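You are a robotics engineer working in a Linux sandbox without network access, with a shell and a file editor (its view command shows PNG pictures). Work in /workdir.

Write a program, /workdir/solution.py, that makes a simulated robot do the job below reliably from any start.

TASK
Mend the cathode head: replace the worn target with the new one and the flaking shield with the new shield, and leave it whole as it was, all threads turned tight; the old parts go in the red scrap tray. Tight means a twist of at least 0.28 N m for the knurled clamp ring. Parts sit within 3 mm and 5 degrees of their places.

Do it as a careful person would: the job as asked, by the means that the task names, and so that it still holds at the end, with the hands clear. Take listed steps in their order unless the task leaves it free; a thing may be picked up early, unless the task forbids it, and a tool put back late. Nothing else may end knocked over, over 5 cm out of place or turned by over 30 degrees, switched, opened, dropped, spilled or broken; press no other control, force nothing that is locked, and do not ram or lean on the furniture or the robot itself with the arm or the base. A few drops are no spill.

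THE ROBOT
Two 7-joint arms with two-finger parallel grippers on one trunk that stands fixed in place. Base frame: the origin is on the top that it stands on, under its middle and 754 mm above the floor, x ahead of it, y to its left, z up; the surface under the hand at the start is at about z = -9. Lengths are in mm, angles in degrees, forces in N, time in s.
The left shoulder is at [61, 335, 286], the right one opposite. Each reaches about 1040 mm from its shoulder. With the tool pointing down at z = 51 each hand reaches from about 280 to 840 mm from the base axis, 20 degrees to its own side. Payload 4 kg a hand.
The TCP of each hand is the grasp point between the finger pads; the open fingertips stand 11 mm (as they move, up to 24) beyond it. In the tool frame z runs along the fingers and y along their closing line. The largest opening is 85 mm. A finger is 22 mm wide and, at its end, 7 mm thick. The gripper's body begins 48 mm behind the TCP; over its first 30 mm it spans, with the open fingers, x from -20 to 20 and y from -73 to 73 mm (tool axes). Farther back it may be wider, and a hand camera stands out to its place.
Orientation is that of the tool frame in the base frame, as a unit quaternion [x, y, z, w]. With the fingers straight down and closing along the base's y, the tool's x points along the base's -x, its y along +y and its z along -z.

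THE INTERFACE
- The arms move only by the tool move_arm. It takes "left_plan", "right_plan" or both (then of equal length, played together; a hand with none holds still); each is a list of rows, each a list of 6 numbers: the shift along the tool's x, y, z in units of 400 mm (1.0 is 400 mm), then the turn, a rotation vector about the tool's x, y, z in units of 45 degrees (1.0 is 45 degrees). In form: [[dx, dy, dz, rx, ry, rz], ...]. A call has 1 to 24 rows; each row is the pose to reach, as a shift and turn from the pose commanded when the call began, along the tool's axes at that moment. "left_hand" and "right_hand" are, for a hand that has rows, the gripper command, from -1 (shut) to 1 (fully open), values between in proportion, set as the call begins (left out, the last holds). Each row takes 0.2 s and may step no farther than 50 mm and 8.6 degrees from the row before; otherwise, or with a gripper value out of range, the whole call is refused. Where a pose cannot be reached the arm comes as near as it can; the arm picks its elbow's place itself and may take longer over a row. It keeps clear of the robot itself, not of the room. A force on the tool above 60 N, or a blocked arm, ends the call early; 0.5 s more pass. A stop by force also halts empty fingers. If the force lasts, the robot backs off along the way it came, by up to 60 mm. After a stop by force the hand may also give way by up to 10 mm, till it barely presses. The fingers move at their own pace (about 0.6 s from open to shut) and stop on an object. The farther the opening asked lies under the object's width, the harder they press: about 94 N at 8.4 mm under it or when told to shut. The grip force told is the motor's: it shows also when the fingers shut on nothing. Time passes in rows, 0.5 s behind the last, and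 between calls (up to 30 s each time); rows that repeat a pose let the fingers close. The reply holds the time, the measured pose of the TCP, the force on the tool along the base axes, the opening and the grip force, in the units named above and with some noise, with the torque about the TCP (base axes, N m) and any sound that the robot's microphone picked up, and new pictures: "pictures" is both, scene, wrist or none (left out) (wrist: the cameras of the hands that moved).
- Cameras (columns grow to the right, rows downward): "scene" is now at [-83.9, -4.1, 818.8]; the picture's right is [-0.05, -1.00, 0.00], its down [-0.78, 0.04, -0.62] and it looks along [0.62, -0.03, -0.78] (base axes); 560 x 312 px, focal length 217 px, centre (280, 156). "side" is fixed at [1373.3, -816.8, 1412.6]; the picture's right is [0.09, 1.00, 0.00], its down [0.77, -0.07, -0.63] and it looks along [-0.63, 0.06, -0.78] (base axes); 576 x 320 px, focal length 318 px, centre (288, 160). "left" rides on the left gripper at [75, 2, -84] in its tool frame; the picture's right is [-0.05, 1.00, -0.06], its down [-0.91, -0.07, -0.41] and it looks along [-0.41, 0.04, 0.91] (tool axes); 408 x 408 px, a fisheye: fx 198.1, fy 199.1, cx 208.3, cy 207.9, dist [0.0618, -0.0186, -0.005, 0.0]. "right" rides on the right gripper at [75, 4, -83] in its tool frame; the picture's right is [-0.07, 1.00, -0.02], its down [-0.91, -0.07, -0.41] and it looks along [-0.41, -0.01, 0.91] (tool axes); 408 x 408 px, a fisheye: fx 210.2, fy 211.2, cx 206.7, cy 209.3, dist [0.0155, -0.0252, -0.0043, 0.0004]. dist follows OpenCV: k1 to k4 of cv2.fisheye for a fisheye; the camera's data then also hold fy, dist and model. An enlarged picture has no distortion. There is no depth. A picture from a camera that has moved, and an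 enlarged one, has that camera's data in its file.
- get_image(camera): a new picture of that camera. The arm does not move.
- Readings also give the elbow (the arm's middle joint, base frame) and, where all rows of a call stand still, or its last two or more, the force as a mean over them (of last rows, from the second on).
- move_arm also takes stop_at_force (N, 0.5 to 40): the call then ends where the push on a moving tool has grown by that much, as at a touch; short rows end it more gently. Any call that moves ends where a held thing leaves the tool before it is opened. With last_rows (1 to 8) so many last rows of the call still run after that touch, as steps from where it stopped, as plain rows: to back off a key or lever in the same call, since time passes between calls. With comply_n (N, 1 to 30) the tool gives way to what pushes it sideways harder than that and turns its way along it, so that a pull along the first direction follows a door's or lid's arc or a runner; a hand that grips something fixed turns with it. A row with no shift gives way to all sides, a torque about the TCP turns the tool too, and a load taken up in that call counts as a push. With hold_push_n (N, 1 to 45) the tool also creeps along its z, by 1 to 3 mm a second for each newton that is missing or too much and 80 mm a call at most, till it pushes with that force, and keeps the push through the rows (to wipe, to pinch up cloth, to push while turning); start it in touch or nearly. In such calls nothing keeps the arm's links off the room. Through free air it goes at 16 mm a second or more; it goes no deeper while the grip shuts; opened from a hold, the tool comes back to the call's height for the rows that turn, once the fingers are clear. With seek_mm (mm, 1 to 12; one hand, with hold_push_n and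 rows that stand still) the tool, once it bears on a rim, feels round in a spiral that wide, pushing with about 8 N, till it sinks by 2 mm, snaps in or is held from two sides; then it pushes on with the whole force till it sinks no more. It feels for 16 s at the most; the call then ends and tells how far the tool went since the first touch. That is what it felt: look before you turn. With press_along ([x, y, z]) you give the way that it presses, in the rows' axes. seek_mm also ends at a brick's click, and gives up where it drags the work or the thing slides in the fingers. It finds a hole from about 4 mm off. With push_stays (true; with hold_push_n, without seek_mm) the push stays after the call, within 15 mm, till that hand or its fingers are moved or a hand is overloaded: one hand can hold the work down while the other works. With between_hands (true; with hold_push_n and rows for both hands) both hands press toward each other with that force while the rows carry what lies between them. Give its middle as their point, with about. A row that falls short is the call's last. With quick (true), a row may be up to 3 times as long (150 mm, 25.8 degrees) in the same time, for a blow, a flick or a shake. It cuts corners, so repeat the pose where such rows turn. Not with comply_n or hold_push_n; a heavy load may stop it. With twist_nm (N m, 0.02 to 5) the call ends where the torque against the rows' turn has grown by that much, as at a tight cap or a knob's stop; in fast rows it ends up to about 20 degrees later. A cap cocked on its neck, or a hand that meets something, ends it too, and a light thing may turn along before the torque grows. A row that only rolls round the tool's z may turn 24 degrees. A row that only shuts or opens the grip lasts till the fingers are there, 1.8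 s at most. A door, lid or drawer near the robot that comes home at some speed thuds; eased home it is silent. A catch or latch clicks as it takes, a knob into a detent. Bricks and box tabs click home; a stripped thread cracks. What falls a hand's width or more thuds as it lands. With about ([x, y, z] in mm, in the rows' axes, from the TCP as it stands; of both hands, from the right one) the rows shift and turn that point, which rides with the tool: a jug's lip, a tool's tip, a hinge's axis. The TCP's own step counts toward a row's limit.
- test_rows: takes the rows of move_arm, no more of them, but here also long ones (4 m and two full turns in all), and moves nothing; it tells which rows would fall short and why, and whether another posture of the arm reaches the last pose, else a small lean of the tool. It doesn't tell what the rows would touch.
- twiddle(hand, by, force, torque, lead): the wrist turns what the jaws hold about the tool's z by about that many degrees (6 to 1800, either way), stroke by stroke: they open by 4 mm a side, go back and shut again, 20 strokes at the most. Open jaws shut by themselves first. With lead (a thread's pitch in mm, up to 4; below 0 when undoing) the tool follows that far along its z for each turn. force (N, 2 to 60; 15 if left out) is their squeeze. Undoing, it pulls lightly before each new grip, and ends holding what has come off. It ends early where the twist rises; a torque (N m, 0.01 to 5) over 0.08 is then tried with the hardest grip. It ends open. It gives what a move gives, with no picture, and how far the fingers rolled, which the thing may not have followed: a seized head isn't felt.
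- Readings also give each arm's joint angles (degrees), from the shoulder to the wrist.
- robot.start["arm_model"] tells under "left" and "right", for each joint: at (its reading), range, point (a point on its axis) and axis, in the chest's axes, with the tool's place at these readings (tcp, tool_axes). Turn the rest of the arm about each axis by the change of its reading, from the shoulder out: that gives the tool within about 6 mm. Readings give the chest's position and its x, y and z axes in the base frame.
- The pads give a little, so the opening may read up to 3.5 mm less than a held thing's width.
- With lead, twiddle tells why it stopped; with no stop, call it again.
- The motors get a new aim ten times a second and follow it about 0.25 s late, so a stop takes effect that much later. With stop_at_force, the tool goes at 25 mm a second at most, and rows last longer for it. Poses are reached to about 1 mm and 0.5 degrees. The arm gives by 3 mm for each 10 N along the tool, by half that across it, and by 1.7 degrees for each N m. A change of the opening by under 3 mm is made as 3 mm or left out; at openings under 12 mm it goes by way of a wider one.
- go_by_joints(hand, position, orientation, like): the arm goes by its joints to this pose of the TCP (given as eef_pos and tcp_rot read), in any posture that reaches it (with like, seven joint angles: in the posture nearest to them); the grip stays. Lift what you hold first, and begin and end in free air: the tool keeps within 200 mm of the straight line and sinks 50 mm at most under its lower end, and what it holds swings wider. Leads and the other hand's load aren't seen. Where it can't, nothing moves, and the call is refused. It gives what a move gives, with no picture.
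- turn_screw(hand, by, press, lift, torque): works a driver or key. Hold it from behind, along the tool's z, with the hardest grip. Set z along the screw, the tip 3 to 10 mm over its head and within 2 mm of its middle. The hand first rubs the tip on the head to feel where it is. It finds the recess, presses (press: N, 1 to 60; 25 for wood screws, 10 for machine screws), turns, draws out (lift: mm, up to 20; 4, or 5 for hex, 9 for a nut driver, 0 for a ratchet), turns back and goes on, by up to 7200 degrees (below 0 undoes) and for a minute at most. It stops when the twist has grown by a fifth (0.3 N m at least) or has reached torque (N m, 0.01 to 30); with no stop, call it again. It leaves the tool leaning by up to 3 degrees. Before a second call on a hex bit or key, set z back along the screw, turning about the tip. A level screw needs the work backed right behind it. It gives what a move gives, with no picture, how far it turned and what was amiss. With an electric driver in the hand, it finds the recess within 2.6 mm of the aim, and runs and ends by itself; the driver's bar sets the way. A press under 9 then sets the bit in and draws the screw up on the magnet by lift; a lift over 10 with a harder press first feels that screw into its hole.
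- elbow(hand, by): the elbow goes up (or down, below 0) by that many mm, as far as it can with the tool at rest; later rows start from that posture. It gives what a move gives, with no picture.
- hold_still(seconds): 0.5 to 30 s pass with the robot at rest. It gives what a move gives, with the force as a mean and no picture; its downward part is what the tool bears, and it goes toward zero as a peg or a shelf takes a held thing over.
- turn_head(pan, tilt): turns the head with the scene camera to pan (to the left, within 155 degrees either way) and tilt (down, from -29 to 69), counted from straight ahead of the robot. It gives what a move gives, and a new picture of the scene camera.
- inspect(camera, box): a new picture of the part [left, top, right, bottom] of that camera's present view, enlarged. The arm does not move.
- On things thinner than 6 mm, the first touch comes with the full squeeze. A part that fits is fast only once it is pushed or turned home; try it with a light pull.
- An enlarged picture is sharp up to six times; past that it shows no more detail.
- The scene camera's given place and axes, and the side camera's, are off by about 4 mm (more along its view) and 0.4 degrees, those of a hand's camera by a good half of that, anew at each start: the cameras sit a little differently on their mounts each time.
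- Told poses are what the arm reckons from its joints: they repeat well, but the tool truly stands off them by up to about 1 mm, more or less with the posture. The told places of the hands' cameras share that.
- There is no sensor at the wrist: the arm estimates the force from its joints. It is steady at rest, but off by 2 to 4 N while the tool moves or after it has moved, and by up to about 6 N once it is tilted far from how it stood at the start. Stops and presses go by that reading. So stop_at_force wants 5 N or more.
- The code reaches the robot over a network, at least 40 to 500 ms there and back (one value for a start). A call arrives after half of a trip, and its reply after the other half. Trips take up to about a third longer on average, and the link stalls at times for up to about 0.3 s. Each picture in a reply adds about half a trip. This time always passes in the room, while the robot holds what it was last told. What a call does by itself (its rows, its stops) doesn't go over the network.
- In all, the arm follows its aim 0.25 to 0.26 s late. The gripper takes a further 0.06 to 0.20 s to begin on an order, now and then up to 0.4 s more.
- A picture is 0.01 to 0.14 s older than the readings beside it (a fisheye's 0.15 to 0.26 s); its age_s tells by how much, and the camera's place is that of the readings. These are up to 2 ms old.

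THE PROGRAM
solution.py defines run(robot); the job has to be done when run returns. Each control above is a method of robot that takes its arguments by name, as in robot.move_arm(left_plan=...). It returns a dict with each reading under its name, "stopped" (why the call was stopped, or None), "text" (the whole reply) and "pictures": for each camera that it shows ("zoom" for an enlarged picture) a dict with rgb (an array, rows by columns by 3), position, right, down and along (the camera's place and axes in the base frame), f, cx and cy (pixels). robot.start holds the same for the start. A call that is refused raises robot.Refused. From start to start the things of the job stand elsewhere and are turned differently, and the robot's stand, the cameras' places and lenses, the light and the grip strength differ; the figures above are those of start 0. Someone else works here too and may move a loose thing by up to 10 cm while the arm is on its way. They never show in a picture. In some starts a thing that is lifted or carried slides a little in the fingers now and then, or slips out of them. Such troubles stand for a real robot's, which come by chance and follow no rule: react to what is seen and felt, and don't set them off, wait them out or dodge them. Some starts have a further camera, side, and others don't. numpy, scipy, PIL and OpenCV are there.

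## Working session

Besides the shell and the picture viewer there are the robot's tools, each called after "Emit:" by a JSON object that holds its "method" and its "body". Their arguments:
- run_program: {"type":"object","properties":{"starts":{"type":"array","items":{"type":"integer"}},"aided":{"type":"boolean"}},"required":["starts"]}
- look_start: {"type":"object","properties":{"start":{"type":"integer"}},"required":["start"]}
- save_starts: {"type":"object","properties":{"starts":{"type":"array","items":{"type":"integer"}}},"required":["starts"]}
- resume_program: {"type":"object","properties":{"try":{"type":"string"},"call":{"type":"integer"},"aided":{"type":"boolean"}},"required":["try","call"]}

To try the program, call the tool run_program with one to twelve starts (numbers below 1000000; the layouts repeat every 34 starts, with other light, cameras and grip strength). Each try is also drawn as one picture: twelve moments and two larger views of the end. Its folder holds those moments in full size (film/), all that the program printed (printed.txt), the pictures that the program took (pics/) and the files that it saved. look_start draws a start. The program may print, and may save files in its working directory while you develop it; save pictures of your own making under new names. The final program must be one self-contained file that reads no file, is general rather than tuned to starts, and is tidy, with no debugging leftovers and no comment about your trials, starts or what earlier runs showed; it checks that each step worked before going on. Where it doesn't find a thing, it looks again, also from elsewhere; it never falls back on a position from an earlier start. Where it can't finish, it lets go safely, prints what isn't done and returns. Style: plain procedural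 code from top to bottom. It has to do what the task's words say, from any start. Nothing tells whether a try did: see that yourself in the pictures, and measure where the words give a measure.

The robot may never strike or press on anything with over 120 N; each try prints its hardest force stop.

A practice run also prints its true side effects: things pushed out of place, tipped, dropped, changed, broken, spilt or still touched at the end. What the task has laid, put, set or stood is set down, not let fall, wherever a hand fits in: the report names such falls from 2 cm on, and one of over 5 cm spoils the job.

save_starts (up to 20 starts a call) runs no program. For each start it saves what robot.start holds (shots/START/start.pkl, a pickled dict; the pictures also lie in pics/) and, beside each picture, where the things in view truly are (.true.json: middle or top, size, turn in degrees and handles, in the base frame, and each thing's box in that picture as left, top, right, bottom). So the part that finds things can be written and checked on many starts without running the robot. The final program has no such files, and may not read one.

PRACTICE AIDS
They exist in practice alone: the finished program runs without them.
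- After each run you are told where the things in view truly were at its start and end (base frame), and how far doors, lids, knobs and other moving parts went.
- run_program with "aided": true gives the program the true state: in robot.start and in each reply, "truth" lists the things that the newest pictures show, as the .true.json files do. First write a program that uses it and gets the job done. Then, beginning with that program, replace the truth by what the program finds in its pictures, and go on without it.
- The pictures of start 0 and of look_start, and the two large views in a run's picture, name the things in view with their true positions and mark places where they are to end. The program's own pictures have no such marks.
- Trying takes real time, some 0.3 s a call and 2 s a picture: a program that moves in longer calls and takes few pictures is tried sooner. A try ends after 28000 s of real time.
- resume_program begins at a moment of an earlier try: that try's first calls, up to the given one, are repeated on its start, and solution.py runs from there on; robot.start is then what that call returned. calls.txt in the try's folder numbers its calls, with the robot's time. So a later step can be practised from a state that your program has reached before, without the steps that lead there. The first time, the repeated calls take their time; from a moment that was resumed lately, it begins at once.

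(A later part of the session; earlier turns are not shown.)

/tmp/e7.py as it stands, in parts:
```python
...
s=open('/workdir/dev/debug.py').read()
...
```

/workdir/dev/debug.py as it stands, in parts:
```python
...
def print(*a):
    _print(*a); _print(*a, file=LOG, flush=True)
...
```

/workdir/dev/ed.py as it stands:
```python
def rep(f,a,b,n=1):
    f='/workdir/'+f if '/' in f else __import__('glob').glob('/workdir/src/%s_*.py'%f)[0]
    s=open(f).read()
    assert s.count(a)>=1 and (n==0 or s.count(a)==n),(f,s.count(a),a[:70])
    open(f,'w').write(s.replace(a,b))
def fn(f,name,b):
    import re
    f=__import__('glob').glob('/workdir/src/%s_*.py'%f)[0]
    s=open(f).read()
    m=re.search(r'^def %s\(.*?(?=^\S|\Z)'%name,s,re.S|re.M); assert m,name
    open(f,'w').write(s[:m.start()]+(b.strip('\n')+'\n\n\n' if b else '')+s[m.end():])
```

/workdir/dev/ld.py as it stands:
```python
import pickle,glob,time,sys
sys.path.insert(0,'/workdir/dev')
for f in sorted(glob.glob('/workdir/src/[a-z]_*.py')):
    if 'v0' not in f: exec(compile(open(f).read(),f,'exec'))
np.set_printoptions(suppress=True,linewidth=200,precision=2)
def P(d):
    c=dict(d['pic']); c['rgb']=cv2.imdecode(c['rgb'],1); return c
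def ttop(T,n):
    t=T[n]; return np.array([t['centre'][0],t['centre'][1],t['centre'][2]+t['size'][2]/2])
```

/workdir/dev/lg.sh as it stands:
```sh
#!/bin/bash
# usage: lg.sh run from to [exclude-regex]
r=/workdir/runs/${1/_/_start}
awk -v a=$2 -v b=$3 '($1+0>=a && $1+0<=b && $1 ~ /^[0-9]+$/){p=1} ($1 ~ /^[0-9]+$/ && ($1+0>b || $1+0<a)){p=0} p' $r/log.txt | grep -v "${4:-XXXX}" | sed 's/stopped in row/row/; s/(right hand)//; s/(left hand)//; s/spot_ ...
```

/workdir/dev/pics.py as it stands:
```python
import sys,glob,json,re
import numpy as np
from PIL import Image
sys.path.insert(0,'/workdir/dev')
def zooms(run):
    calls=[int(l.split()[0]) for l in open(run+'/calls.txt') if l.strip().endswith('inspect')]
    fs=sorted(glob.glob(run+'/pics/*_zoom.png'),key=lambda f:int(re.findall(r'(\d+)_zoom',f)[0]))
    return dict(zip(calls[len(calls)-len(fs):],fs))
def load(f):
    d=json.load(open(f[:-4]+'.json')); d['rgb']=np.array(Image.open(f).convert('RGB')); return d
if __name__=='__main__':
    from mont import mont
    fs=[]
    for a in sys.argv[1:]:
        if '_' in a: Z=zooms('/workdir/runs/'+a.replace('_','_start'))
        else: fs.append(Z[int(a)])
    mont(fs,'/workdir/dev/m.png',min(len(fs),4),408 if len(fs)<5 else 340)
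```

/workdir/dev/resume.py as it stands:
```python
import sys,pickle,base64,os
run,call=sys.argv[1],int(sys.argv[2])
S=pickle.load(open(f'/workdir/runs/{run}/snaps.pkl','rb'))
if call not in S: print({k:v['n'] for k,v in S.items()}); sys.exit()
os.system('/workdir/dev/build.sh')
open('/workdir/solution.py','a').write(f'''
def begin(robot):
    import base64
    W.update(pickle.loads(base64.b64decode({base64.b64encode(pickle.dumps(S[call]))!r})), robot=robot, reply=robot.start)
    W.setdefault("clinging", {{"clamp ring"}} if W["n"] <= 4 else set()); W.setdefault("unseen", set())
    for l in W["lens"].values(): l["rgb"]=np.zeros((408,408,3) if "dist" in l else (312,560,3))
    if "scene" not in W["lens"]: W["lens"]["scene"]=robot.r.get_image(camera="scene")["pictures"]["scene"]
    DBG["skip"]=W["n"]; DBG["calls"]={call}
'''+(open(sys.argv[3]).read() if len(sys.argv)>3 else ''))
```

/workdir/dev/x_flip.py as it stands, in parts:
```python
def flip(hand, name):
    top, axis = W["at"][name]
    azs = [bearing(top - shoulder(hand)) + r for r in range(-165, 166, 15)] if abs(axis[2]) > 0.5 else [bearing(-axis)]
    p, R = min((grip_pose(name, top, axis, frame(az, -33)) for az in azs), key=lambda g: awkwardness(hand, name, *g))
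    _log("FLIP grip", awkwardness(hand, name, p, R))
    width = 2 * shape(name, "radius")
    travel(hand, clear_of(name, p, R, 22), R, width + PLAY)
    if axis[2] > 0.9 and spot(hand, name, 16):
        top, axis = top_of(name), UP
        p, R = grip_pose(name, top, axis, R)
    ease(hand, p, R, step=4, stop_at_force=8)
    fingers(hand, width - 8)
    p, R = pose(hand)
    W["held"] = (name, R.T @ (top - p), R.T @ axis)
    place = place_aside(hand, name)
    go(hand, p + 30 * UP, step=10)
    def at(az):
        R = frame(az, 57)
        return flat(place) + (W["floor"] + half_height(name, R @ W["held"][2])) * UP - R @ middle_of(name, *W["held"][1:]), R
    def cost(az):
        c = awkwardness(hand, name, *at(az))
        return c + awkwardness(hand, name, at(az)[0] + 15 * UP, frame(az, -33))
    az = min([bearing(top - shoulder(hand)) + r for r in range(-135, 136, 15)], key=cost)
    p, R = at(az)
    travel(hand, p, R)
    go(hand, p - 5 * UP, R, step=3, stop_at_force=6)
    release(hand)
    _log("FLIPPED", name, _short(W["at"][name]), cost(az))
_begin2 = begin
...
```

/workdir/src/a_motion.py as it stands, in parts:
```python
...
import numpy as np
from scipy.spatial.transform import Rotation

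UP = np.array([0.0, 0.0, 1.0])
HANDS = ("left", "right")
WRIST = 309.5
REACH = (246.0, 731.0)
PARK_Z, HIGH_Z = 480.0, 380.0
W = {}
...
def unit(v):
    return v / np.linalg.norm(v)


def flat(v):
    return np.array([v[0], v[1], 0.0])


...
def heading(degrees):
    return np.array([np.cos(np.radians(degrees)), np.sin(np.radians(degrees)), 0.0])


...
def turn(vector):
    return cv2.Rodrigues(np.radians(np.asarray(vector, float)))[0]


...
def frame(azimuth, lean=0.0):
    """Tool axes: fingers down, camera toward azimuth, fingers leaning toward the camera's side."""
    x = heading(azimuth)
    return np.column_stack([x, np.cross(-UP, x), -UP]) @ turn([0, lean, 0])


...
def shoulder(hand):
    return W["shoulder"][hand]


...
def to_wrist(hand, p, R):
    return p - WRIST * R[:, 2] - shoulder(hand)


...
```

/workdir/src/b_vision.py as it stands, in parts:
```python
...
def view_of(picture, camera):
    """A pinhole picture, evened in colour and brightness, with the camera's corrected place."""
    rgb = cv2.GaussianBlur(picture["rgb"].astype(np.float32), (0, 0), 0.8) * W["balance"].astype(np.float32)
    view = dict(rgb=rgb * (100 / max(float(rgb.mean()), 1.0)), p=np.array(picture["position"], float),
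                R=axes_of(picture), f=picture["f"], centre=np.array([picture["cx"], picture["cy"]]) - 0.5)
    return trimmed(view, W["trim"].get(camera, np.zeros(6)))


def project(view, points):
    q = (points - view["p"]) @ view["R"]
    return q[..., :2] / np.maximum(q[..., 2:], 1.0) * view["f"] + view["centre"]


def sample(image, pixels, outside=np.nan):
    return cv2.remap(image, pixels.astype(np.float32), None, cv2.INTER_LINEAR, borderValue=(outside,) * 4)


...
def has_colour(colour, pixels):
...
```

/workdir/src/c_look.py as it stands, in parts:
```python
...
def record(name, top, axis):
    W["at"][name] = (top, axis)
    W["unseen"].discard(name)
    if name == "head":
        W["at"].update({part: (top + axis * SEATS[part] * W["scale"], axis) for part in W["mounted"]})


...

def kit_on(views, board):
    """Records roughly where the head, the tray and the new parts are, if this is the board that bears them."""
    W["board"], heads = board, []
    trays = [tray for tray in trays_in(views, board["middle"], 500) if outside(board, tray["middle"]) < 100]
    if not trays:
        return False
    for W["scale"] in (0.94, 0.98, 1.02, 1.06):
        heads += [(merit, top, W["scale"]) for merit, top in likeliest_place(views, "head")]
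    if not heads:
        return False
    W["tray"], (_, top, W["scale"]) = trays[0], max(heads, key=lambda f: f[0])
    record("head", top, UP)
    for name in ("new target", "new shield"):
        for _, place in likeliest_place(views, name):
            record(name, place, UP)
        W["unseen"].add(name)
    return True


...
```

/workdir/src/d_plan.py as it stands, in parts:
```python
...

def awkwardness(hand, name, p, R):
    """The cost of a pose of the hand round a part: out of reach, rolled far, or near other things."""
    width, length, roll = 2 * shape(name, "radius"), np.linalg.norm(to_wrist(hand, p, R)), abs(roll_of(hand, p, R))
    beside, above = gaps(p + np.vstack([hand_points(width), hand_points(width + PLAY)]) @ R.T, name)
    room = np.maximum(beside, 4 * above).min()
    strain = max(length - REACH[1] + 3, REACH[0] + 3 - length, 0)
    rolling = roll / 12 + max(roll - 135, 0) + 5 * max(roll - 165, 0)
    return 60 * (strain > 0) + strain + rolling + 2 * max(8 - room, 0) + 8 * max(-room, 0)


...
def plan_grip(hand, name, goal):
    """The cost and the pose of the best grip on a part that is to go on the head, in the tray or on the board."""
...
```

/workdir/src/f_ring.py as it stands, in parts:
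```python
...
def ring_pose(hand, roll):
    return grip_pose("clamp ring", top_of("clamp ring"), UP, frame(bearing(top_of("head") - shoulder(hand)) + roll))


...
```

```bash
cd /workdir && cat > dev/t19.py <<'E'
exec(open('/workdir/dev/ld.py').read())
import json,re,os
S=pickle.load(open('shots/0/start.pkl','rb')); AM=S['arm_model']; CH=np.array(S['chest position'])
def fk(h,q):
    m=AM[h]; P=np.array(m['point'],float); A=np.array(m['axis'],float); P=np.vstack([P,m['tcp']])
    for i in range(7):
        Rm=turn(A[i]*(q[i]-m['at'][i])); P[i+1:]=(P[i+1:]-P[i])@Rm.T+P[i]; A[i+1:]=A[i+1:]@Rm.T
    return P+CH
def truth(n):
    T={}
    for f in glob.glob(f'shots/{n%34}/pics/*.true.json'):
        j=json.load(open(f)); j=j if isinstance(j,list) else j.get('things',j)
        for t in j: T[t['name']]=t
    return T
def rows(r):
    for l in open(r+'/joints.txt'):
        v=[np.array(eval(x)) for x in re.findall(r'\[.*?\]',l)]
        yield int(l.split()[0]),l.split()[1],v
if __name__=='__main__':
  print(fk('left',AM['left']['at']))
  out=[]
  for r in sorted(glob.glob('runs/0[23]*')):
    if not os.path.exists(r+'/joints.txt'): continue
    n=int(r.split('start')[1]); l=truth(n).get('sputter leaflet')
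    if not l: continue
    c=flat(l['centre'])+l['foot_top_z'][1]*UP+0.15*l['size'][1]*heading(l['yaw']+90)
    E=c+np.linspace(-.5,.5,45)[:,None]*l['size'][0]*heading(l['yaw'])
    best=(999,)
    for k,h,v in rows(r):
        if len(v)<3: continue
        P=fk(h,v[0]); pts=np.vstack([np.linspace(P[1],v[2],20),np.linspace(v[2],P[5],20),np.linspace(P[5],P[7],20)])
        d=np.linalg.norm(pts[:,None]-E,axis=2).min(1)
        if d.min()<best[0]: best=(d.min(),k,h,d.argmin(),pts[d.argmin()].round())
    out.append((best,r))
  for b,r in sorted(out,key=lambda o:o[0][0])[:22]: print(r,'%.0f'%b[0],*b[1:])
E
python dev/t19.py
```

```text
[[ 60.  330.  157.5]
 [ 61.2 335.2 285.8]
 [149.9 321.5 476.2]
 [233.1 296.8 668. ]
 [377.4 152.3 625.9]
 [452.7  81.1 603.8]
 [452.7  80.9 436.3]
 [452.8  80.8 294.3]]
runs/034_start42 1 153 left 37 [556. 330. 260.]
runs/030_start42 20 156 left 35 [619. 318. 276.]
runs/039_start88 25 156 left 27 [571. 286. 294.]
runs/038_start88 29 414 left 42 [485. 276. 281.]
runs/037_start85 50 333 left 49 [650. 414. 242.]
runs/037_start77 72 49 left 19 [479. 306. 314.]
runs/036_start77 115 159 left 59 [650. 347. 379.]
runs/037_start88 123 139 left 17 [415. 224. 351.]
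runs/037_start84 124 99 left 16 [405. 284. 355.]
runs/036_start78 125 136 left 15 [382. 344. 366.]
runs/028_start44 127 132 left 15 [387. 315. 343.]
runs/027_start40 128 117 left 14 [355. 328. 380.]
runs/036_start74 130 68 left 14 [355. 328. 382.]
runs/036_start70 133 48 left 16 [405. 268. 334.]
runs/037_start78 138 47 left 15 [385. 305. 348.]
runs/036_start71 139 82 left 59 [649. 355. 380.]
runs/027_start27 146 66 left 15 [363. 406. 399.]
runs/028_start43 147 1 left 59 [474. 265. 380.]
runs/036_start73 149 79 left 13 [328. 339. 390.]
runs/036_start79 152 101 left 17 [422. 240. 340.]
runs/028_start42 153 44 left 18 [438. 216. 342.]
runs/036_start76 154 74 left 18 [436. 205. 327.]
```

```bash
cd /workdir && awk '$1>=38 && $1<=56' runs/037_start77/joints.txt; W=170 dev/lg.sh 037_77 30 58; awk '$1>=148 && $1<=158' runs/034_start42/joints.txt;
```

```text
38 left [35.7, 49.8, 19.2, 109.0, 25.3, -25.3, -33.4] [664.4, 72.3, 55.1] [325.0, 146.2, 556.1] 
39 left [35.7, 49.8, 19.2, 109.0, 25.3, -25.3, -33.4] [664.1, 72.3, 55.0] [324.9, 147.1, 555.9] 
40 left [35.6, 49.7, 19.1, 109.0, 25.3, -25.3, -33.3] [664.1, 72.3, 55.0] [324.9, 147.1, 555.9] 
41 left [37.5, 50.0, 21.3, 110.9, 22.4, -29.1, -32.0] [663.4, 72.8, 60.4] [321.2, 137.8, 553.9] 
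42 left [35.4, 47.9, 18.4, 108.7, 26.0, -22.8, -33.6] [664.7, 72.4, 67.6] [318.9, 153.0, 565.9] 
43 left [33.8, 43.1, 15.9, 108.5, 28.4, -17.9, -34.2] [664.1, 72.4, 101.8] [303.0, 174.1, 591.9] 
45 left [4.3, 85.3, -55.9, 25.9, 47.3, 34.0, 12.6] [945.5, 45.3, 65.6] [477.9, 306.9, 326.0] 
46 left [4.2, 85.3, -55.9, 25.9, 47.3, 34.0, 12.6] [945.4, 45.5, 65.9] [477.9, 306.9, 326.0] 
48 left [4.5, 87.0, -55.7, 25.2, 46.9, 32.9, 13.6] [945.8, 45.5, 46.2] [479.1, 305.1, 313.0] 
49 left [4.4, 86.9, -55.6, 25.4, 46.9, 32.8, 13.4] [945.5, 45.4, 45.7] [478.9, 306.0, 313.9] 
50 left [4.5, 82.4, -55.2, 25.4, 45.6, 36.8, 12.8] [945.6, 45.8, 100.6] [476.1, 306.0, 345.9] 
51 left [4.5, 81.9, -55.2, 25.4, 45.4, 37.3, 12.7] [945.2, 45.7, 106.7] [475.0, 306.0, 350.1] 
52 left [-16.0, 26.9, -55.6, 76.3, 31.9, 61.3, -22.0] [621.4, 146.4, 381.3] [236.1, 388.9, 662.9] 
54 left [-21.5, 22.0, -56.2, 86.9, 32.7, 46.5, -24.3] [622.7, 149.6, 381.2] [198.8, 394.1, 678.2] 
56 left [16.8, 50.3, -40.0, 19.0, 32.4, 116.1, -7.2] [603.5, 98.8, 381.0] [369.0, 243.8, 557.9] 
 30 75 new shield [502.74 -17.82 36.36] 40 -> True [500.09 -25.69 48.7 ] tilt 1.5 q [1.0] TRUE [500.0, -26.0] [7.0, 49.0] tilt 0 yaw 26.0
 30 75 > sight left new target
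 32 77 new target [537.54 25.11 11.53] 40 -> True [540.8 16.72 16.64] tilt 0.5 q [1.0] TRUE [541.0, 17.0] [7.0, 17.0] tilt 0 yaw 177.0
 32 77 > sight left head
 34 79 head [669.46 69.91 20. ] 40 -> True [668.65 69.69 19.42] tilt 0.0 q [1.0] TRUE [669.0, 70.0] [7.0, 46.0] tilt 0 yaw -2.0
 34 79 > move_part flaking shield tray
 34 79 plan_grip left flaking shield tray -> (15.03,[663.22 72.01 54.73],R(az-23,lean45.0)) 
 34 79 plan_grip right flaking shield tray -> (19.73,[663.23 66.12 54.08],R(az33,lean51.0)) 
 34 79 > fetch left flaking shield tray
 34 79 plan_grip left flaking shield tray -> (15.03,[663.22 72.01 54.73],R(az-23,lean45.0)) 
 36 88 flaking shield [668.66 69.69 62.05] 16 -> True [669.73 70.11 63.02] tilt 2.6 q [0.92] TRUE [669.0, 70.0] [20.0, 63.0] tilt 0 yaw -2.0
 38 90 move {'stop_at_f': '8'} [664.4, 72.3, 55.1] R(az-23,lean45.0) F [1.4, 1.3, 1.6] T 0.26 w 69.2 g 0.1 
 39 92 move {'left_hand': '0.14'} [664.1, 72.3, 55.0] R(az-23,lean45.0) F [1.1, 1.0, 2.0] T 0.1 w 55.6 g 47.6 
 41 96 move {} [663.4, 72.8, 60.4] R(az-23,lean47.2) F [-3.0, 0.8, -0.7] T 0.18 w 55.6 g 47.8 heard: pop
 42 97 move {'stop_at_f': '10'} [664.7, 72.4, 67.6] R(az-23,lean44.8) F [-0.1, 1.5, 1.1] T 0.05 w 55.6 g 47.6 
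 44 101 measure_hold left -> True (flaking shield,[10.16 0.07 -0.79],[0.73 0.01 -0.69]) q [0.74] w 55.6
 44 101 > set_down left tray
 47 108 measure_hold left -> True (flaking shield,[10.13 -0.19 -0.84],[0.72 -0.02 -0.7 ]) q [0.83] w 55.6
 48 108 move {'stop_at_f': '6'} [945.8, 45.5, 46.2] R(az-33,lean46.7) F [-0.8, 1.2, 1.7] T 0.27 w 55.6 g 47.5 row 11 : FORCE
 48 112 > release left
 49 112 move {'left_hand': '0.55'} [945.5, 45.4, 45.7] R(az-33,lean46.7) F [-0.3, 1.3, 0.9] T 0.22 w 65.7 g 0.0 
 53 120 sight_tray left -> None {[908.67 51.22 0. ],[86.94 62.49],9.46}
 53 120 > sight left flaking shield
 55 122 flaking shield [951.24 42.26 54.15] 40 -> True [951.97 41.21 51.69] tilt 0.1 q [0.87] TRUE [951.0, 41.0] [11.0, 54.0] tilt 0 yaw -11.0
 55 122 > take_ring_off
 55 122 > unscrew_ring
 55 122 > sight left head
 57 125 head [668.65 69.69 19.42] 40 -> True [669.04 69.84 19.45] tilt 0.0 q [1.0] TRUE [669.0, 70.0] [7.0, 46.0] tilt 0 yaw -2.0
149 left [45.5, 71.7, 3.8, 36.9, 22.0, 95.9, 45.5] [561.9, 18.4, 64.7] [344.0, 48.9, 418.0] 
150 left [45.5, 75.0, 3.7, 37.3, 21.8, 92.6, 44.0] [561.7, 18.9, 22.2] [348.8, 43.9, 394.1] 
151 left [45.5, 75.0, 3.7, 37.1, 21.8, 92.7, 44.0] [562.0, 18.6, 23.3] [349.2, 44.0, 395.1] 
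152 left [45.4, 69.7, 3.8, 35.8, 22.3, 98.6, 46.9] [562.9, 19.3, 94.2] [341.1, 53.1, 431.0] 
153 left [-29.1, 76.9, -61.5, 91.0, -17.4, 32.6, 111.3] [570.6, 17.5, 131.4] [413.2, 536.0, 387.0] 
154 left [-30.0, 78.0, -63.1, 90.6, -16.9, 32.9, 112.9] [575.3, 19.7, 139.1] [411.1, 543.0, 379.1] 
155 left [-29.9, 77.9, -63.0, 90.5, -16.9, 33.1, 112.6] [574.9, 19.4, 139.1] [411.1, 541.9, 380.1] 
156 left [-33.0, 80.6, -62.2, 92.9, -15.5, 32.5, 115.2] [561.8, 40.8, 113.7] [402.0, 563.1, 359.9] 
157 left [27.3, 36.1, -10.8, 43.6, 6.1, 93.9, -2.7] [560.6, 17.2, 378.8] [282.1, 221.9, 627.0] 
```

```bash
cd /workdir && cat > dev/t20.py <<'E'
exec(open('/workdir/dev/ld.py').read())
import os,json
from pics import zooms,load
def truth(n):
    T={}
    for f in glob.glob(f'shots/{n%34}/pics/*.true.json'):
        j=json.load(open(f)); j=j if isinstance(j,list) else j.get('things',j)
        for t in j: T[t['name']]=t
    return T
def sheet(side,step):
    b=W['board']; out=heading(b['bearing']+90*side)
    return b['middle']+out*(b['half'][1]+22)+np.arange(-220,221,step)[:,None]*heading(b['bearing'])+np.arange(0,261,step)[:,None,None]*(UP+0.47*out)
def score(views,side):
    pts=sheet(side,2.0)
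    img=np.nan_to_num(np.fmax.reduce([sample(v['rgb'],project(v,pts)) for v in views]))
    paper=cv2.morphologyEx(img,cv2.MORPH_CLOSE,np.ones((9,9),np.uint8))
    ink=(img.sum(2)<0.8*paper.sum(2))&has_colour('steel',paper)&(paper.min(2)>70)
    return ink.mean(),img,ink
ims=[];done={}
for r in sorted(glob.glob('runs/0[123]*'),reverse=True):
    if not os.path.exists(r+'/snaps.pkl'): continue
    S=pickle.load(open(r+'/snaps.pkl','rb')); s=[v for v in S.values() if v['n']==2]
    n=int(r.split('start')[1])
    if not s or done.get(n%34,0)>1: continue
    done[n%34]=done.get(n%34,0)+1
    W.clear(); W.update(s[0]); k=[k for k,v in S.items() if v['n']==2][0]
    Z=zooms(r); views=[view_of(load(Z[c]),'scene') for c in sorted(Z) if c<=k][-6:]
    b=W['board']; side=-np.sign((W['tray']['middle']-b['middle'])@heading(b['bearing']+90))
    a,c=score(views,side),score(views,-side)
    print('%d:%.3f/%.3f%s'%(n,a[0],c[0],' !!!' if a[0]<1.3*c[0] else ''),end='  ')
    if done[n%34]==1: ims.append(np.vstack([a[1][::-1],c[1][::-1]]).clip(0,255).astype(np.uint8))
ims+=[ims[0]*0]*(-len(ims)%7)
cv2.imwrite('dev/m.png',np.vstack([np.hstack(ims[i:i+7]) for i in range(0,len(ims),7)])[...,::-1])
E
python dev/t20.py
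```

```text
88:0.073/0.060 !!!  87:0.070/0.056 !!!  86:0.075/0.042  85:0.074/0.041  84:0.083/0.067 !!!  83:0.133/0.024  82:0.077/0.062 !!!  81:0.086/0.013  80:0.071/0.059 !!!  78:0.047/0.044 !!!  77:0.055/0.043 !!!  71:0.078/0.047  79:0.053/0.049 !!!  78:0.048/0.045 !!!  77:0.056/0.044 !!!  76:0.064/0.058 !!!  75:0.097/0.020  74:0.053/0.038  73:0.065/0.049  72:0.095/0.045  71:0.077/0.041  70:0.095/0.058  69:0.091/0.058  68:0.081/0.057  46:0.051/0.055 !!!  45:0.063/0.064 !!!  42:0.091/0.050  29:0.090/0.061  67:0.110/0.025  49:0.098/0.015  47:0.112/0.022  41:0.114/0.023  40:0.096/0.060  27:0.101/0.068  5:0.056/0.050 !!!  38:0.107/0.029  33:0.095/0.024  31:0.072/0.064 !!!  32:0.073/0.050  31:0.072/0.064 !!!  30:0.111/0.062  29:0.090/0.061  28:0.082/0.055  27:0.101/0.068  26:0.086/0.053  25:0.077/0.055  23:0.088/0.058  21:0.099/0.069  20:0.066/0.052 !!!  2:0.081/0.048  19:0.069/0.057 !!!  17:0.095/0.057  16:0.051/0.064 !!!  14:0.071/0.057 !!!  0:0.060/0.045  24:0.078/0.063 !!!  1:0.096/0.056  Traceback (most recent call last):
  File "/workdir/dev/t20.py", line 22, in <module>
    S=pickle.load(open(r+'/snaps.pkl','rb')); s=[v for v in S.values() if v['n']==2]
                                                                          ~^^^^^
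KeyError: 'n'
```

View /workdir/dev/m.png

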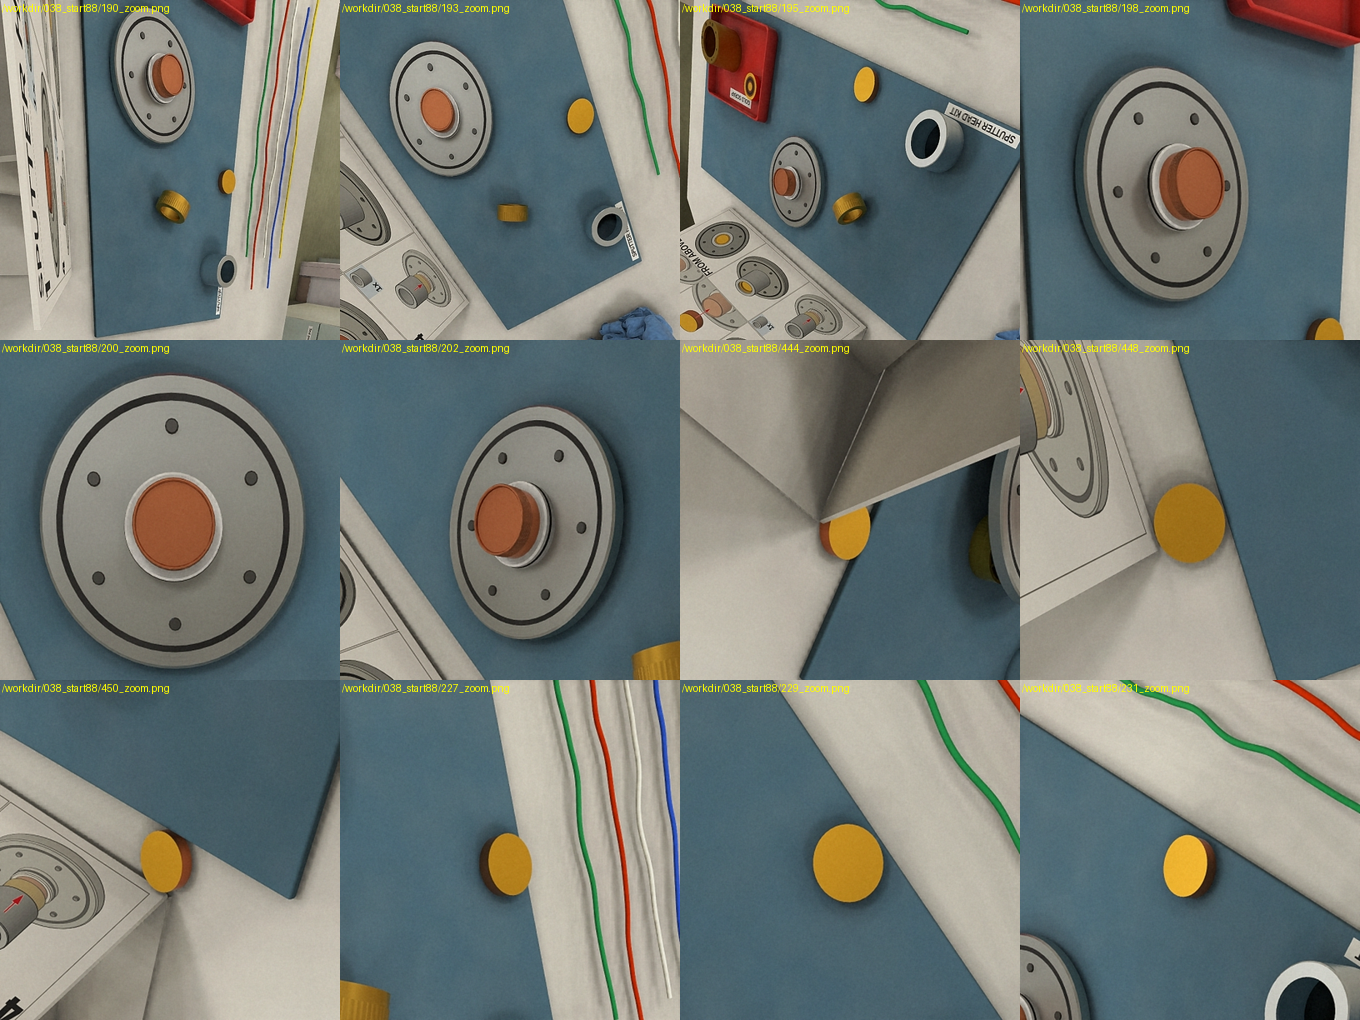

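```bash
cd /workdir && sed -i "s/if v\['n'\]==2\]$/if v.get('n')==2]/; s/np.ones((9,9),np.uint8)/np.ones((1,21),np.uint8)/" dev/t20.py && python dev/t20.py
```

```text
88:0.088/0.013  87:0.093/0.019  86:0.107/0.018  85:0.109/0.008  84:0.111/0.014  83:0.185/0.017  82:0.119/0.019  81:0.121/0.050  80:0.097/0.022  78:0.081/0.006  77:0.088/0.007  71:0.133/0.009  79:0.082/0.014  78:0.080/0.007  77:0.085/0.007  76:0.090/0.006  75:0.124/0.037  74:0.085/0.006  73:0.102/0.009  72:0.120/0.037  71:0.130/0.008  70:0.131/0.010  69:0.129/0.017  68:0.119/0.036  46:0.088/0.026  45:0.099/0.018  42:0.123/0.011  29:0.128/0.014  67:0.140/0.038  49:0.169/0.013  47:0.148/0.052  41:0.128/0.043  40:0.113/0.012  27:0.147/0.015  5:0.093/0.008  38:0.123/0.039  33:0.131/0.039  31:0.109/0.010  32:0.102/0.009  31:0.109/0.010  30:0.147/0.012  29:0.128/0.014  28:0.119/0.011  27:0.147/0.015  26:0.124/0.013  25:0.121/0.015  23:0.125/0.015  21:0.146/0.019  20:0.099/0.012  2:0.105/0.008  19:0.088/0.014  17:0.122/0.016  16:0.081/0.011  14:0.108/0.015  0:0.099/0.033  24:0.109/0.026  1:0.140/0.017  
```

View /workdir/dev/m.png

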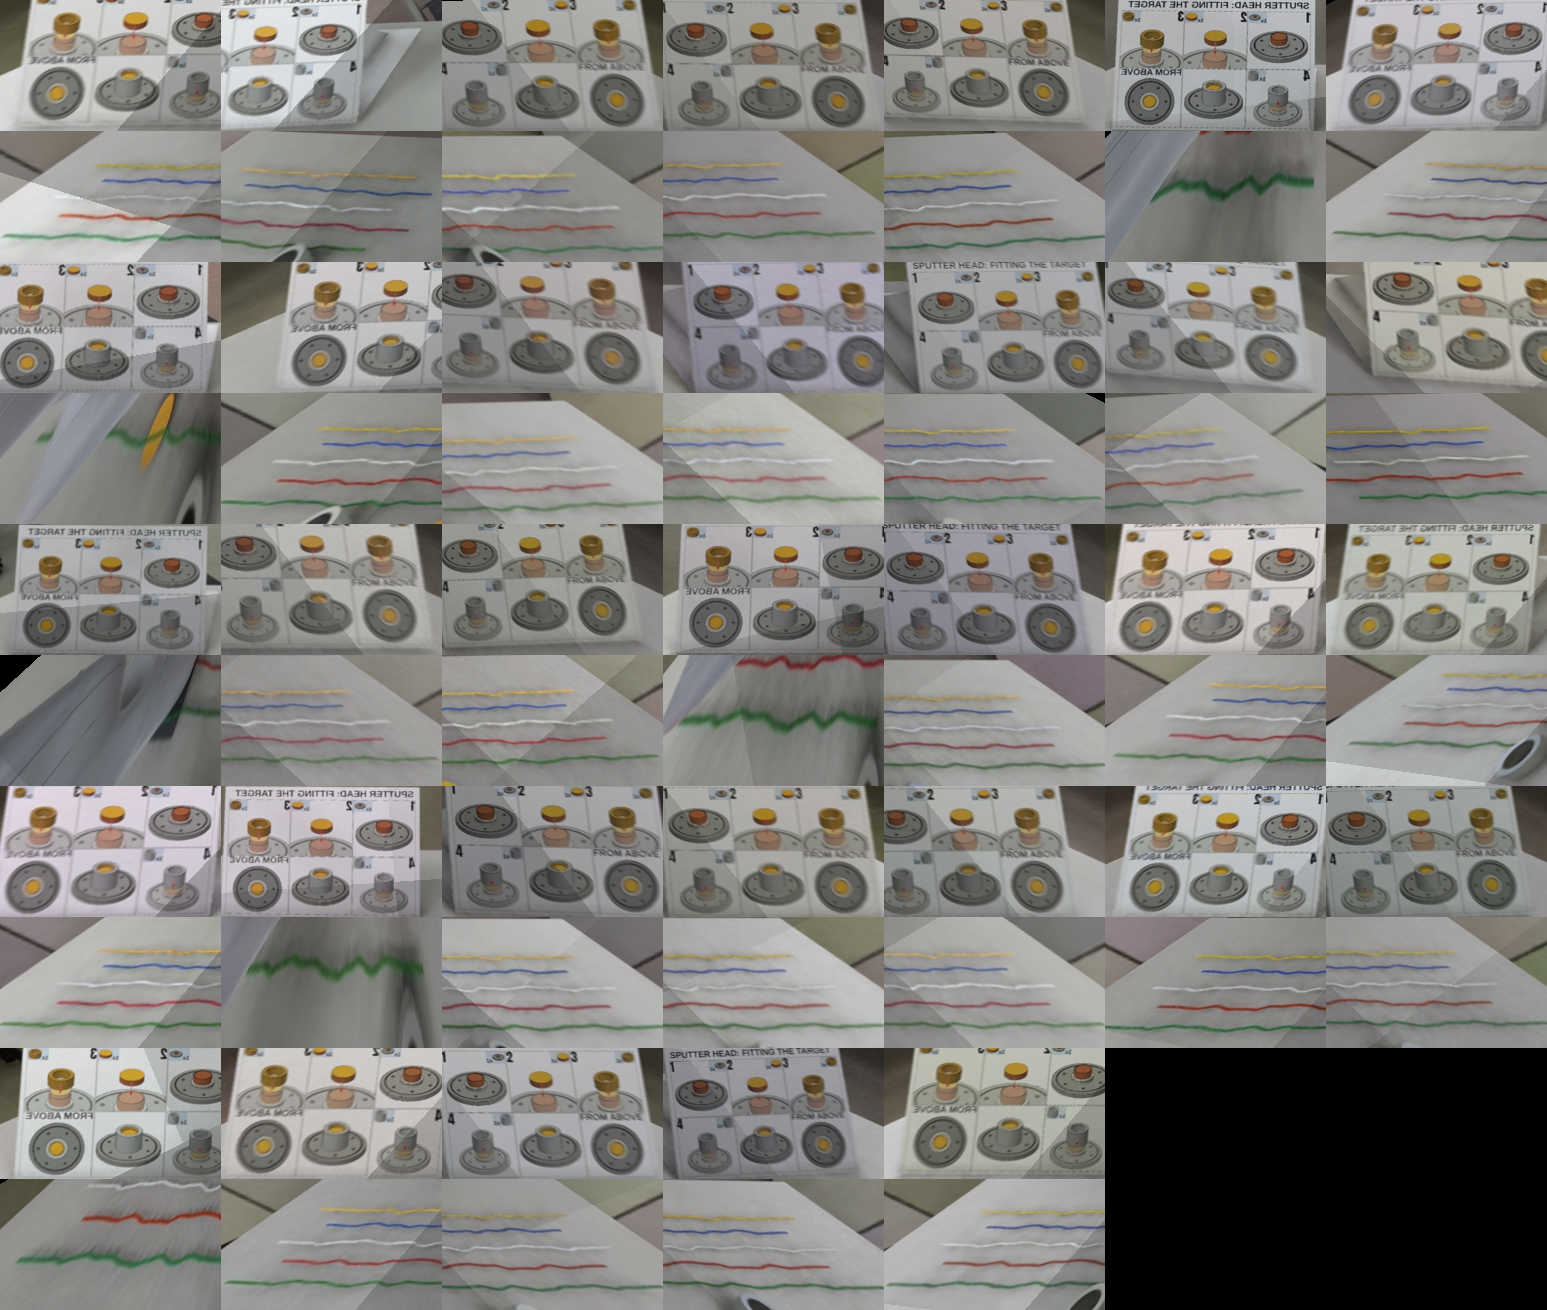

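```bash
cd /workdir && python - <<'E'
exec(open('dev/ed.py').read())
rep('c','''def kit_on(views, board):''','''def leaflet_in(views):
    """Points on the leaflet, which leans back beside the board: it is where such a sheet would bear the most print."""
    board, sheets = W["board"], []
    along = board["middle"] + np.arange(-400, 400, 2)[:, None] * heading(board["bearing"])
    for out in (heading(board["bearing"] + 90), heading(board["bearing"] - 90)):
        points = along + out * (board["half"][1] + 22) + np.arange(0, 282, 2)[:, None, None] * (UP + 0.47 * out)
        seen = np.nan_to_num(np.fmax.reduce([sample(view["rgb"], project(view, points)) for view in views]))
        paper = cv2.morphologyEx(seen, cv2.MORPH_CLOSE, np.ones((1, 21), np.uint8))
        ink = ((seen.sum(2) < 0.8 * paper.sum(2)) & has_colour("steel", paper) & (paper.min(2) > 70)).sum(0) + 0.01
        middle = int(np.clip(np.average(np.arange(400), weights=ink), 120, 279))
        sheets.append((ink.sum(), points[60::20, middle - 120:middle + 121:15].reshape(-1, 3)))
    return max(sheets, key=lambda sheet: sheet[0])[1]


def kit_on(views, board):''')
rep('c','''    record("head", top, UP)
    for name in ("new''','''    W["leaflet"] = leaflet_in(views)
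    record("head", top, UP)
    for name in ("new''')
rep('c','the head, the tray and the new parts are, if','the head, the tray, the new parts and the leaflet are, if')
rep('c','if this is the board that bears them','if this is their board')
E
cat > dev/t21.py <<'E'
__name__='x'; exec(open('/workdir/dev/t19.py').read())
from pics import zooms,load
def snaps(r):
    S=pickle.load(open(r+'/snaps.pkl','rb')); k=[k for k,v in S.items() if v.get('n')==2]
    if not k: return None
    W.clear(); W.update(S[k[0]]); Z=zooms(r); L=leaflet_in([view_of(load(Z[c]),'scene') for c in sorted(Z) if c<=k[0]][-6:])
    for v in S.values(): v['leaflet']=L
    pickle.dump(S,open(r+'/snaps.pkl','wb'))
    return S
sw=[]
for r in sorted(glob.glob('runs/0[23]*'),reverse=True):
    if not os.path.exists(r+'/snaps.pkl') or not snaps(r): continue
    n=int(r.split('start')[1]); l=truth(n).get('sputter leaflet'); L=next(iter(pickle.load(open(r+'/snaps.pkl','rb')).values()))['leaflet']
    if l:
        d=L[-9]-l['centre']; print('%d:%d,%d'%(n,d@heading(l['yaw']),d@heading(l['yaw']+90)),end=' ')
    if os.path.exists(r+'/joints.txt'):
      for k,h,v in rows(r):
        if len(v)<3 or v[1][2]>150: continue
        P=fk(h,v[0]); a=unit(P[5]-P[1]); side=unit(np.cross(UP,a))*(1 if h=='left' else -1); up=unit(UP-a*a[2]); e=v[2]-P[1]
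        sw.append((np.linalg.norm(P[5]-P[1]),np.degrees(np.arctan2(e@side,e@up)),h=='left',P[5][2]))
sw=np.array(sw); print()
for left in (1,0):
  for a,b in ((200,500),(500,600),(600,680),(680,715),(715,750)):
    m=(sw[:,0]>a)&(sw[:,0]<=b)&(sw[:,2]==left)
    if m.any(): print(left,a,b,m.sum(),np.percentile(sw[m,1],[0,2,25,50,75,98,100]).round())
E
python dev/t21.py
```

```text
88:-50,30 87:-61,30 86:-31,37 85:-49,36 84:-52,27 83:18,38 82:-48,28 81:-2,27 80:-46,23 78:-79,32 77:-76,43 71:-47,35 79:-92,23 78:-78,31 77:-80,42 76:-87,14 75:29,37 74:-70,22 73:-81,26 72:40,24 71:-52,34 70:-66,45 69:-57,32 68:-73,41 46:-46,23 45:-56,21 44:-58,16 43:-62,44 42:-71,21 29:-38,28 67:8,49 49:36,40 47:-2,28 41:0,30 40:-63,35 27:-47,35 7:11,40 5:-99,18 38:23,29 33:38,33 31:-53,38 15:11,32 39:-73,13 38:23,29 32:-57,31 31:-53,38 30:-51,30 29:-40,28 28:-42,37 27:-47,35 26:18,52 25:-33,27 23:-49,38 21:-81,30 
1 200 500 216 [-21. -19.  -5.  -1.   1.  28.  31.]
1 500 600 407 [-36. -29.   2.  13.  22.  37.  40.]
1 600 680 1523 [-62. -59. -43.   1.  23.  56.  60.]
1 680 715 914 [-50. -47. -36.  12.  31.  50.  52.]
1 715 750 208 [-21. -19.   4.  12.  22.  57.  58.]
0 200 500 1355 [-37. -21.   0.  10.  28.  79.  87.]
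0 500 600 156 [-25. -25. -15.   5.  10.  29.  30.]
0 600 680 287 [-52. -51. -19.  15.  45.  59.  61.]
0 680 715 468 [-52. -50. -27.  13.  41.  51.  53.]
0 715 750 176 [-40. -40. -25.   3.  28.  39.  40.]
```

```bash
cd /workdir && sed -i 's/UP + 0.47 \* out/UP + 0.27 * out/' src/c_look.py && python dev/t21.py | head -1; sed -i 's/UP+0.47\*out/UP+0.27*out/; s/np.arange(0,261,step)/np.arange(-20,301,step)/;s/np.arange(-220,221,step)/np.arange(-260,261,step)/; s/np.vstack(\[a\[1\]\[::-1\],c\[1\]\[::-1\]\])/a[1][::-1]/; s/^ims+=/ims=ims[:14];ims+=/' dev/t20.py; python dev/t20.py >/dev/null
```

```text
88:-81,-26 87:-88,-25 86:-69,-17 85:-75,-19 84:-87,-28 83:11,-17 82:-71,-27 81:-193,-504 80:-59,-32 78:-108,-25 77:-96,-12 71:-90,-19 79:-115,-33 78:-111,-26 77:-96,-13 76:-110,-42 75:9,-18 74:-101,-33 73:-120,-28 72:37,-31 71:-91,-20 70:-81,-10 69:-92,-24 68:-100,-14 46:-67,-32 45:-92,-36 44:-98,-40 43:-78,-11 42:-104,-36 29:-73,-28 67:3,-6 49:21,-15 47:-10,-27 41:-13,-24 40:-91,-20 27:-84,-20 7:-5,-15 5:-132,-36 38:27,-26 33:50,-22 31:-91,-17 15:1,-23 39:-108,-41 38:27,-26 32:-84,-24 31:-91,-17 30:-70,-24 29:-73,-28 28:-80,-17 27:-84,-20 26:2,-3 25:-71,-27 23:-71,-17 21:-95,-24 
```

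View /workdir/dev/m.png

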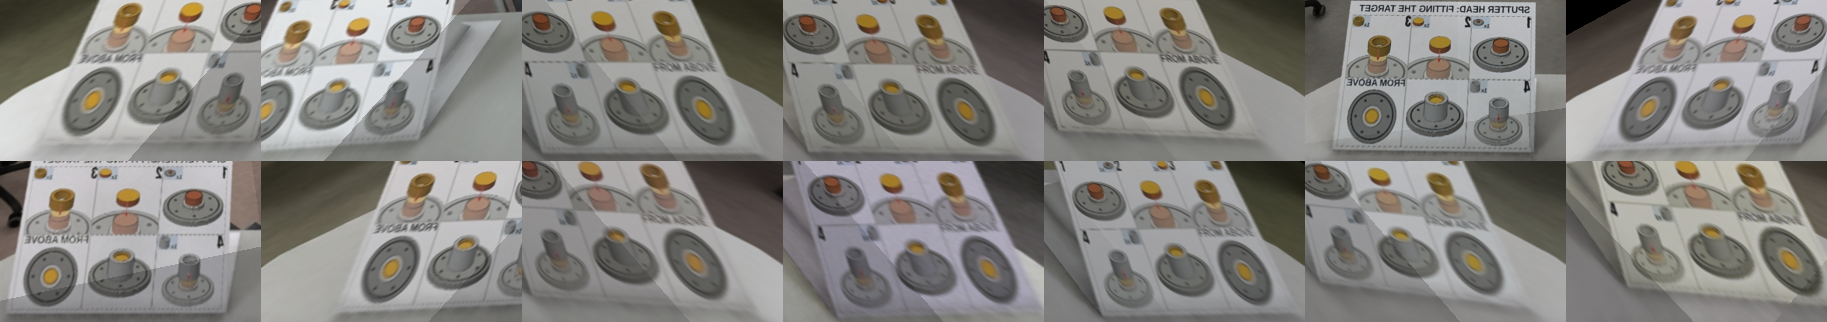

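```bash
cd /workdir && sed -i 's/UP + 0.27 \* out/UP + 0.57 * out/; s/sheets.append((ink.sum(), /sheets.append((np.median(ink[100:300].reshape(10, 20).sum(1)), /' src/c_look.py && sed -i 's/^    return max(sheets, key=lambda sheet: sheet\[0\])\[1\]/    W["dbg"]=[round(s[0]) for s in sheets]\n&/' src/c_look.py && sed -i "s/print('%d:%d,%d'%(n,/print(sorted(W['dbg']),'%d:%d,%d'%(n,/" dev/t21.py; python dev/t21.py | head -1; sed -i '/W\["dbg"\]/d' src/c_look.py; sed -i "s/sorted(W\['dbg'\]),//" dev/t21.py
```

```text
[5, 334] 88:-35,58 [21, 241] 87:-44,59 [28, 253] 86:-14,65 [8, 325] 85:-30,65 [25, 349] 84:-36,55 [85, 446] 83:21,66 [27, 344] 82:-31,57 [18, 316] 81:5,55 [23, 318] 80:-33,52 [3, 281] 78:-78,60 [2, 210] 77:-69,71 [13, 290] 71:-33,63 [3, 241] 79:-74,52 [7, 279] 78:-79,59 [0, 223] 77:-66,70 [11, 280] 76:-76,43 [47, 318] 75:35,65 [4, 302] 74:-48,50 [9, 330] 73:-64,54 [45, 337] 72:44,52 [11, 298] 71:-35,62 [11, 316] 70:-56,73 [21, 295] 69:-43,60 [32, 287] 68:-59,69 [22, 263] 46:-39,52 [22, 292] 45:-37,50 [6, 315] 44:-39,45 [10, 259] 43:-35,72 [12, 351] 42:-54,49 [18, 296] 29:-25,56 [131, 331] 67:14,77 [41, 311] 49:41,68 [29, 436] 47:4,56 [42, 309] 41:9,58 [23, 285] 40:-49,63 [26, 355] 27:-36,64 [53, 429] 7:15,68 [11, 297] 5:-80,46 [43, 356] 38:23,57 [128, 341] 33:45,61 [10, 314] 31:-38,66 [81, 347] 15:14,60 [18, 248] 39:-52,40 [43, 355] 38:23,57 [10, 331] 32:-43,58 [10, 314] 31:-38,66 [17, 323] 30:-32,58 [18, 296] 29:-25,56 [10, 284] 28:-29,65 [26, 355] 27:-36,64 [25, 326] 26:24,80 [25, 337] 25:-14,55 [19, 344] 23:-27,66 [16, 336] 21:-65,58 
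```

```bash
cd /workdir && python - <<'E'
exec(open('dev/ed.py').read())
rep('a','WRIST = 309.5\n','UPPER_ARM, FOREARM, WRIST = 421.0, 314.0, 309.5\n')
rep('d','''def awkwardness(''','''def leaflet_risk(hand, p, R):
    """The cost of the arm's nearness to the leaflet in this pose, whichever way its elbow swings."""
    arm = to_wrist(hand, p, R)
    length, aside = np.linalg.norm(arm), unit(np.cross(UP, arm))
    along = (UPPER_ARM ** 2 - FOREARM ** 2 + length ** 2) / (2 * length)
    over, out = np.cross(unit(arm), aside), np.sqrt(max(UPPER_ARM ** 2 - along ** 2, 0))
    elbows = along * unit(arm) + out * np.array([over, 0.5 * over + 0.87 * aside, 0.5 * over - 0.87 * aside])
    links = [np.linspace(elbows / 2, elbows, 6), np.linspace(elbows, arm, 8), np.linspace(arm, arm + 230 * R[:, 2], 6)]
    room = cdist(shoulder(hand) + np.vstack([link.reshape(-1, 3) for link in links]), W["leaflet"]).min()
    return max(100 - room, 0) + 4 * max(65 - room, 0)


def awkwardness(''')
rep('d','+ 8 * max(-room, 0)\n','+ 8 * max(-room, 0) + leaflet_risk(hand, p, R)\n')
rep('a','from scipy.spatial.transform','from scipy.spatial.distance import cdist\nfrom scipy.spatial.transform')
E
cat > dev/t22.py <<'E'
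exec(open('/workdir/dev/ld.py').read())
import os
_risk=leaflet_risk
def one(r):
    global leaflet_risk
    S=pickle.load(open(r+'/snaps.pkl','rb')); S={v['n']:v for v in S.values()}; out=r[-7:]
    for n,name,goal in ((3,'flaking shield','tray'),(4,'clamp ring','board'),(5,'worn target','tray'),(6,'new target','head'),(7,'clamp ring','head'),(9,'new shield','head')):
        if n not in S: continue
        W.clear(); W.update(S[n]); W['clinging']=set(); W['unseen']=set(); c=[]
        for f in (lambda *a:0,_risk):
            leaflet_risk=f; c.append([round(plan_grip(h,name,goal)[0]) for h in HANDS])
        if c[0]!=c[1]: out+=' | %d %s %s>%s'%(n,W['hand'][0],c[0],c[1])
    if 4 in S:
        W.update(S[4]); out+=' ring %s'%[round(_risk(h,*ring_pose(h,0))) for h in HANDS]
    return out
R={}
for r in sorted(glob.glob('runs/0[23]*')):
    if os.path.exists(r+'/snaps.pkl') and 'leaflet' in next(iter(pickle.load(open(r+'/snaps.pkl','rb')).values()),{}): R[int(r.split('start')[1])%34]=r
from multiprocessing import Pool
with Pool(2) as p:
    for r in p.map(one,[R[k] for k in sorted(R)],1): print(r)
E
OMP_NUM_THREADS=1 timeout 570 python dev/t22.py
```

```text
start68 | 3 r [18, 14]>[21, 14] ring [0, 0]
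start69 | 3 r [14, 11]>[18, 11] | 5 r [31, 18]>[33, 18] ring [0, 0]
start70 | 3 l [14, 19]>[16, 19] | 5 l [19, 24]>[24, 24] ring [0, 0]
start71 ring [0, 0]
start72 ring [0, 0]
start73 | 3 l [11, 18]>[19, 18] | 4 l [8, 10]>[15, 10] | 5 l [18, 23]>[21, 23] | 7 l [4, 10]>[13, 10] | 9 l [7, 9]>[8, 9] ring [5, 0]
start74 | 3 l [14, 18]>[19, 18] | 5 l [17, 23]>[18, 23] ring [0, 0]
start75 ring [0, 0]
start76 | 3 l [13, 13]>[22, 13] | 5 l [21, 18]>[24, 18] ring [0, 0]
start77 | 5 l [19, 27]>[20, 27] ring [0, 0]
start78 | 3 l [13, 17]>[22, 17] | 5 l [16, 27]>[18, 27] | 7 l [5, 13]>[7, 13] ring [0, 0]
start79 | 3 l [14, 19]>[29, 19] | 4 l [8, 10]>[9, 10] | 5 l [21, 26]>[28, 26] ring [0, 0]
start80 | 3 r [14, 10]>[19, 10] | 5 r [29, 18]>[36, 18] ring [0, 0]
start81 ring [0, 0]
start82 | 3 r [14, 11]>[17, 11] | 5 r [27, 16]>[35, 16] ring [0, 0]
start83 ring [0, 0]
start84 | 3 l [16, 15]>[19, 15] ring [0, 0]
start85 | 3 l [15, 15]>[17, 15] ring [0, 0]
start86 ring [0, 0]
start87 | 3 r [15, 11]>[23, 11] ring [0, 0]
start88 | 3 l [16, 16]>[24, 16] ring [0, 0]
start21
start23 | 3 l [14, 14]>[16, 14] ring [0, 0]
start25 | 3 r [17, 14]>[19, 14] | 5 r [25, 18]>[30, 18] ring [0, 0]
start26 ring [0, 0]
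start27 ring [0, 0]
start28 ring [0, 0]
start29 | 3 r [92, 10]>[95, 10] ring [0, 0]
start30 | 3 r [17, 19]>[20, 19] | 5 r [25, 21]>[30, 21] ring [0, 0]
start31
start32 ring [0, 0]
start67 ring [0, 0]
```

```bash
cd /workdir && sed -i 's/return max(100 - room, 0) + 4 \* max(65 - room, 0)/return 2 * max(100 - room, 0) + 4 * max(65 - room, 0)/' src/d_plan.py && python - <<'E'
exec(open('/workdir/dev/ld.py').read())
S={v['n']:v for v in pickle.load(open('runs/037_start77/snaps.pkl','rb')).values()}
W.update(S[3]); W['tray']=S[4]['tray']; W['unseen']=set()
print(leaflet_risk('left',np.array([945.5,45.4,45.7]),frame(-33,46.7)))
t=time.time(); print([plan_grip(h,'flaking shield','tray')[0] for h in HANDS],time.time()-t)
W.update(pickle.load(open('runs/037_start88/snaps.pkl','rb'))[145]); print(leaflet_risk('left',np.array([623,-52,69.]),frame(-101,53.7)))
E
sed -i 's/, cost(az))$/)/' dev/x_flip.py; sed -i 's/^    p, R = at(az)$/    p, R = at(az); _log("FLIP place", cost(az))/' dev/x_flip.py
(cat dev/x_flip.py; echo 'FLIPS=["new target","clamp ring","clamp ring","new shield"]') > dev/x.py; python dev/resume.py 037_start88 145 dev/x.py
```

```text
25.90495746180042
[np.float64(18.096276764807165), np.float64(16.518567755023888)] 3.2925994396209717
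238.8324483411069
1582 solution.py
```

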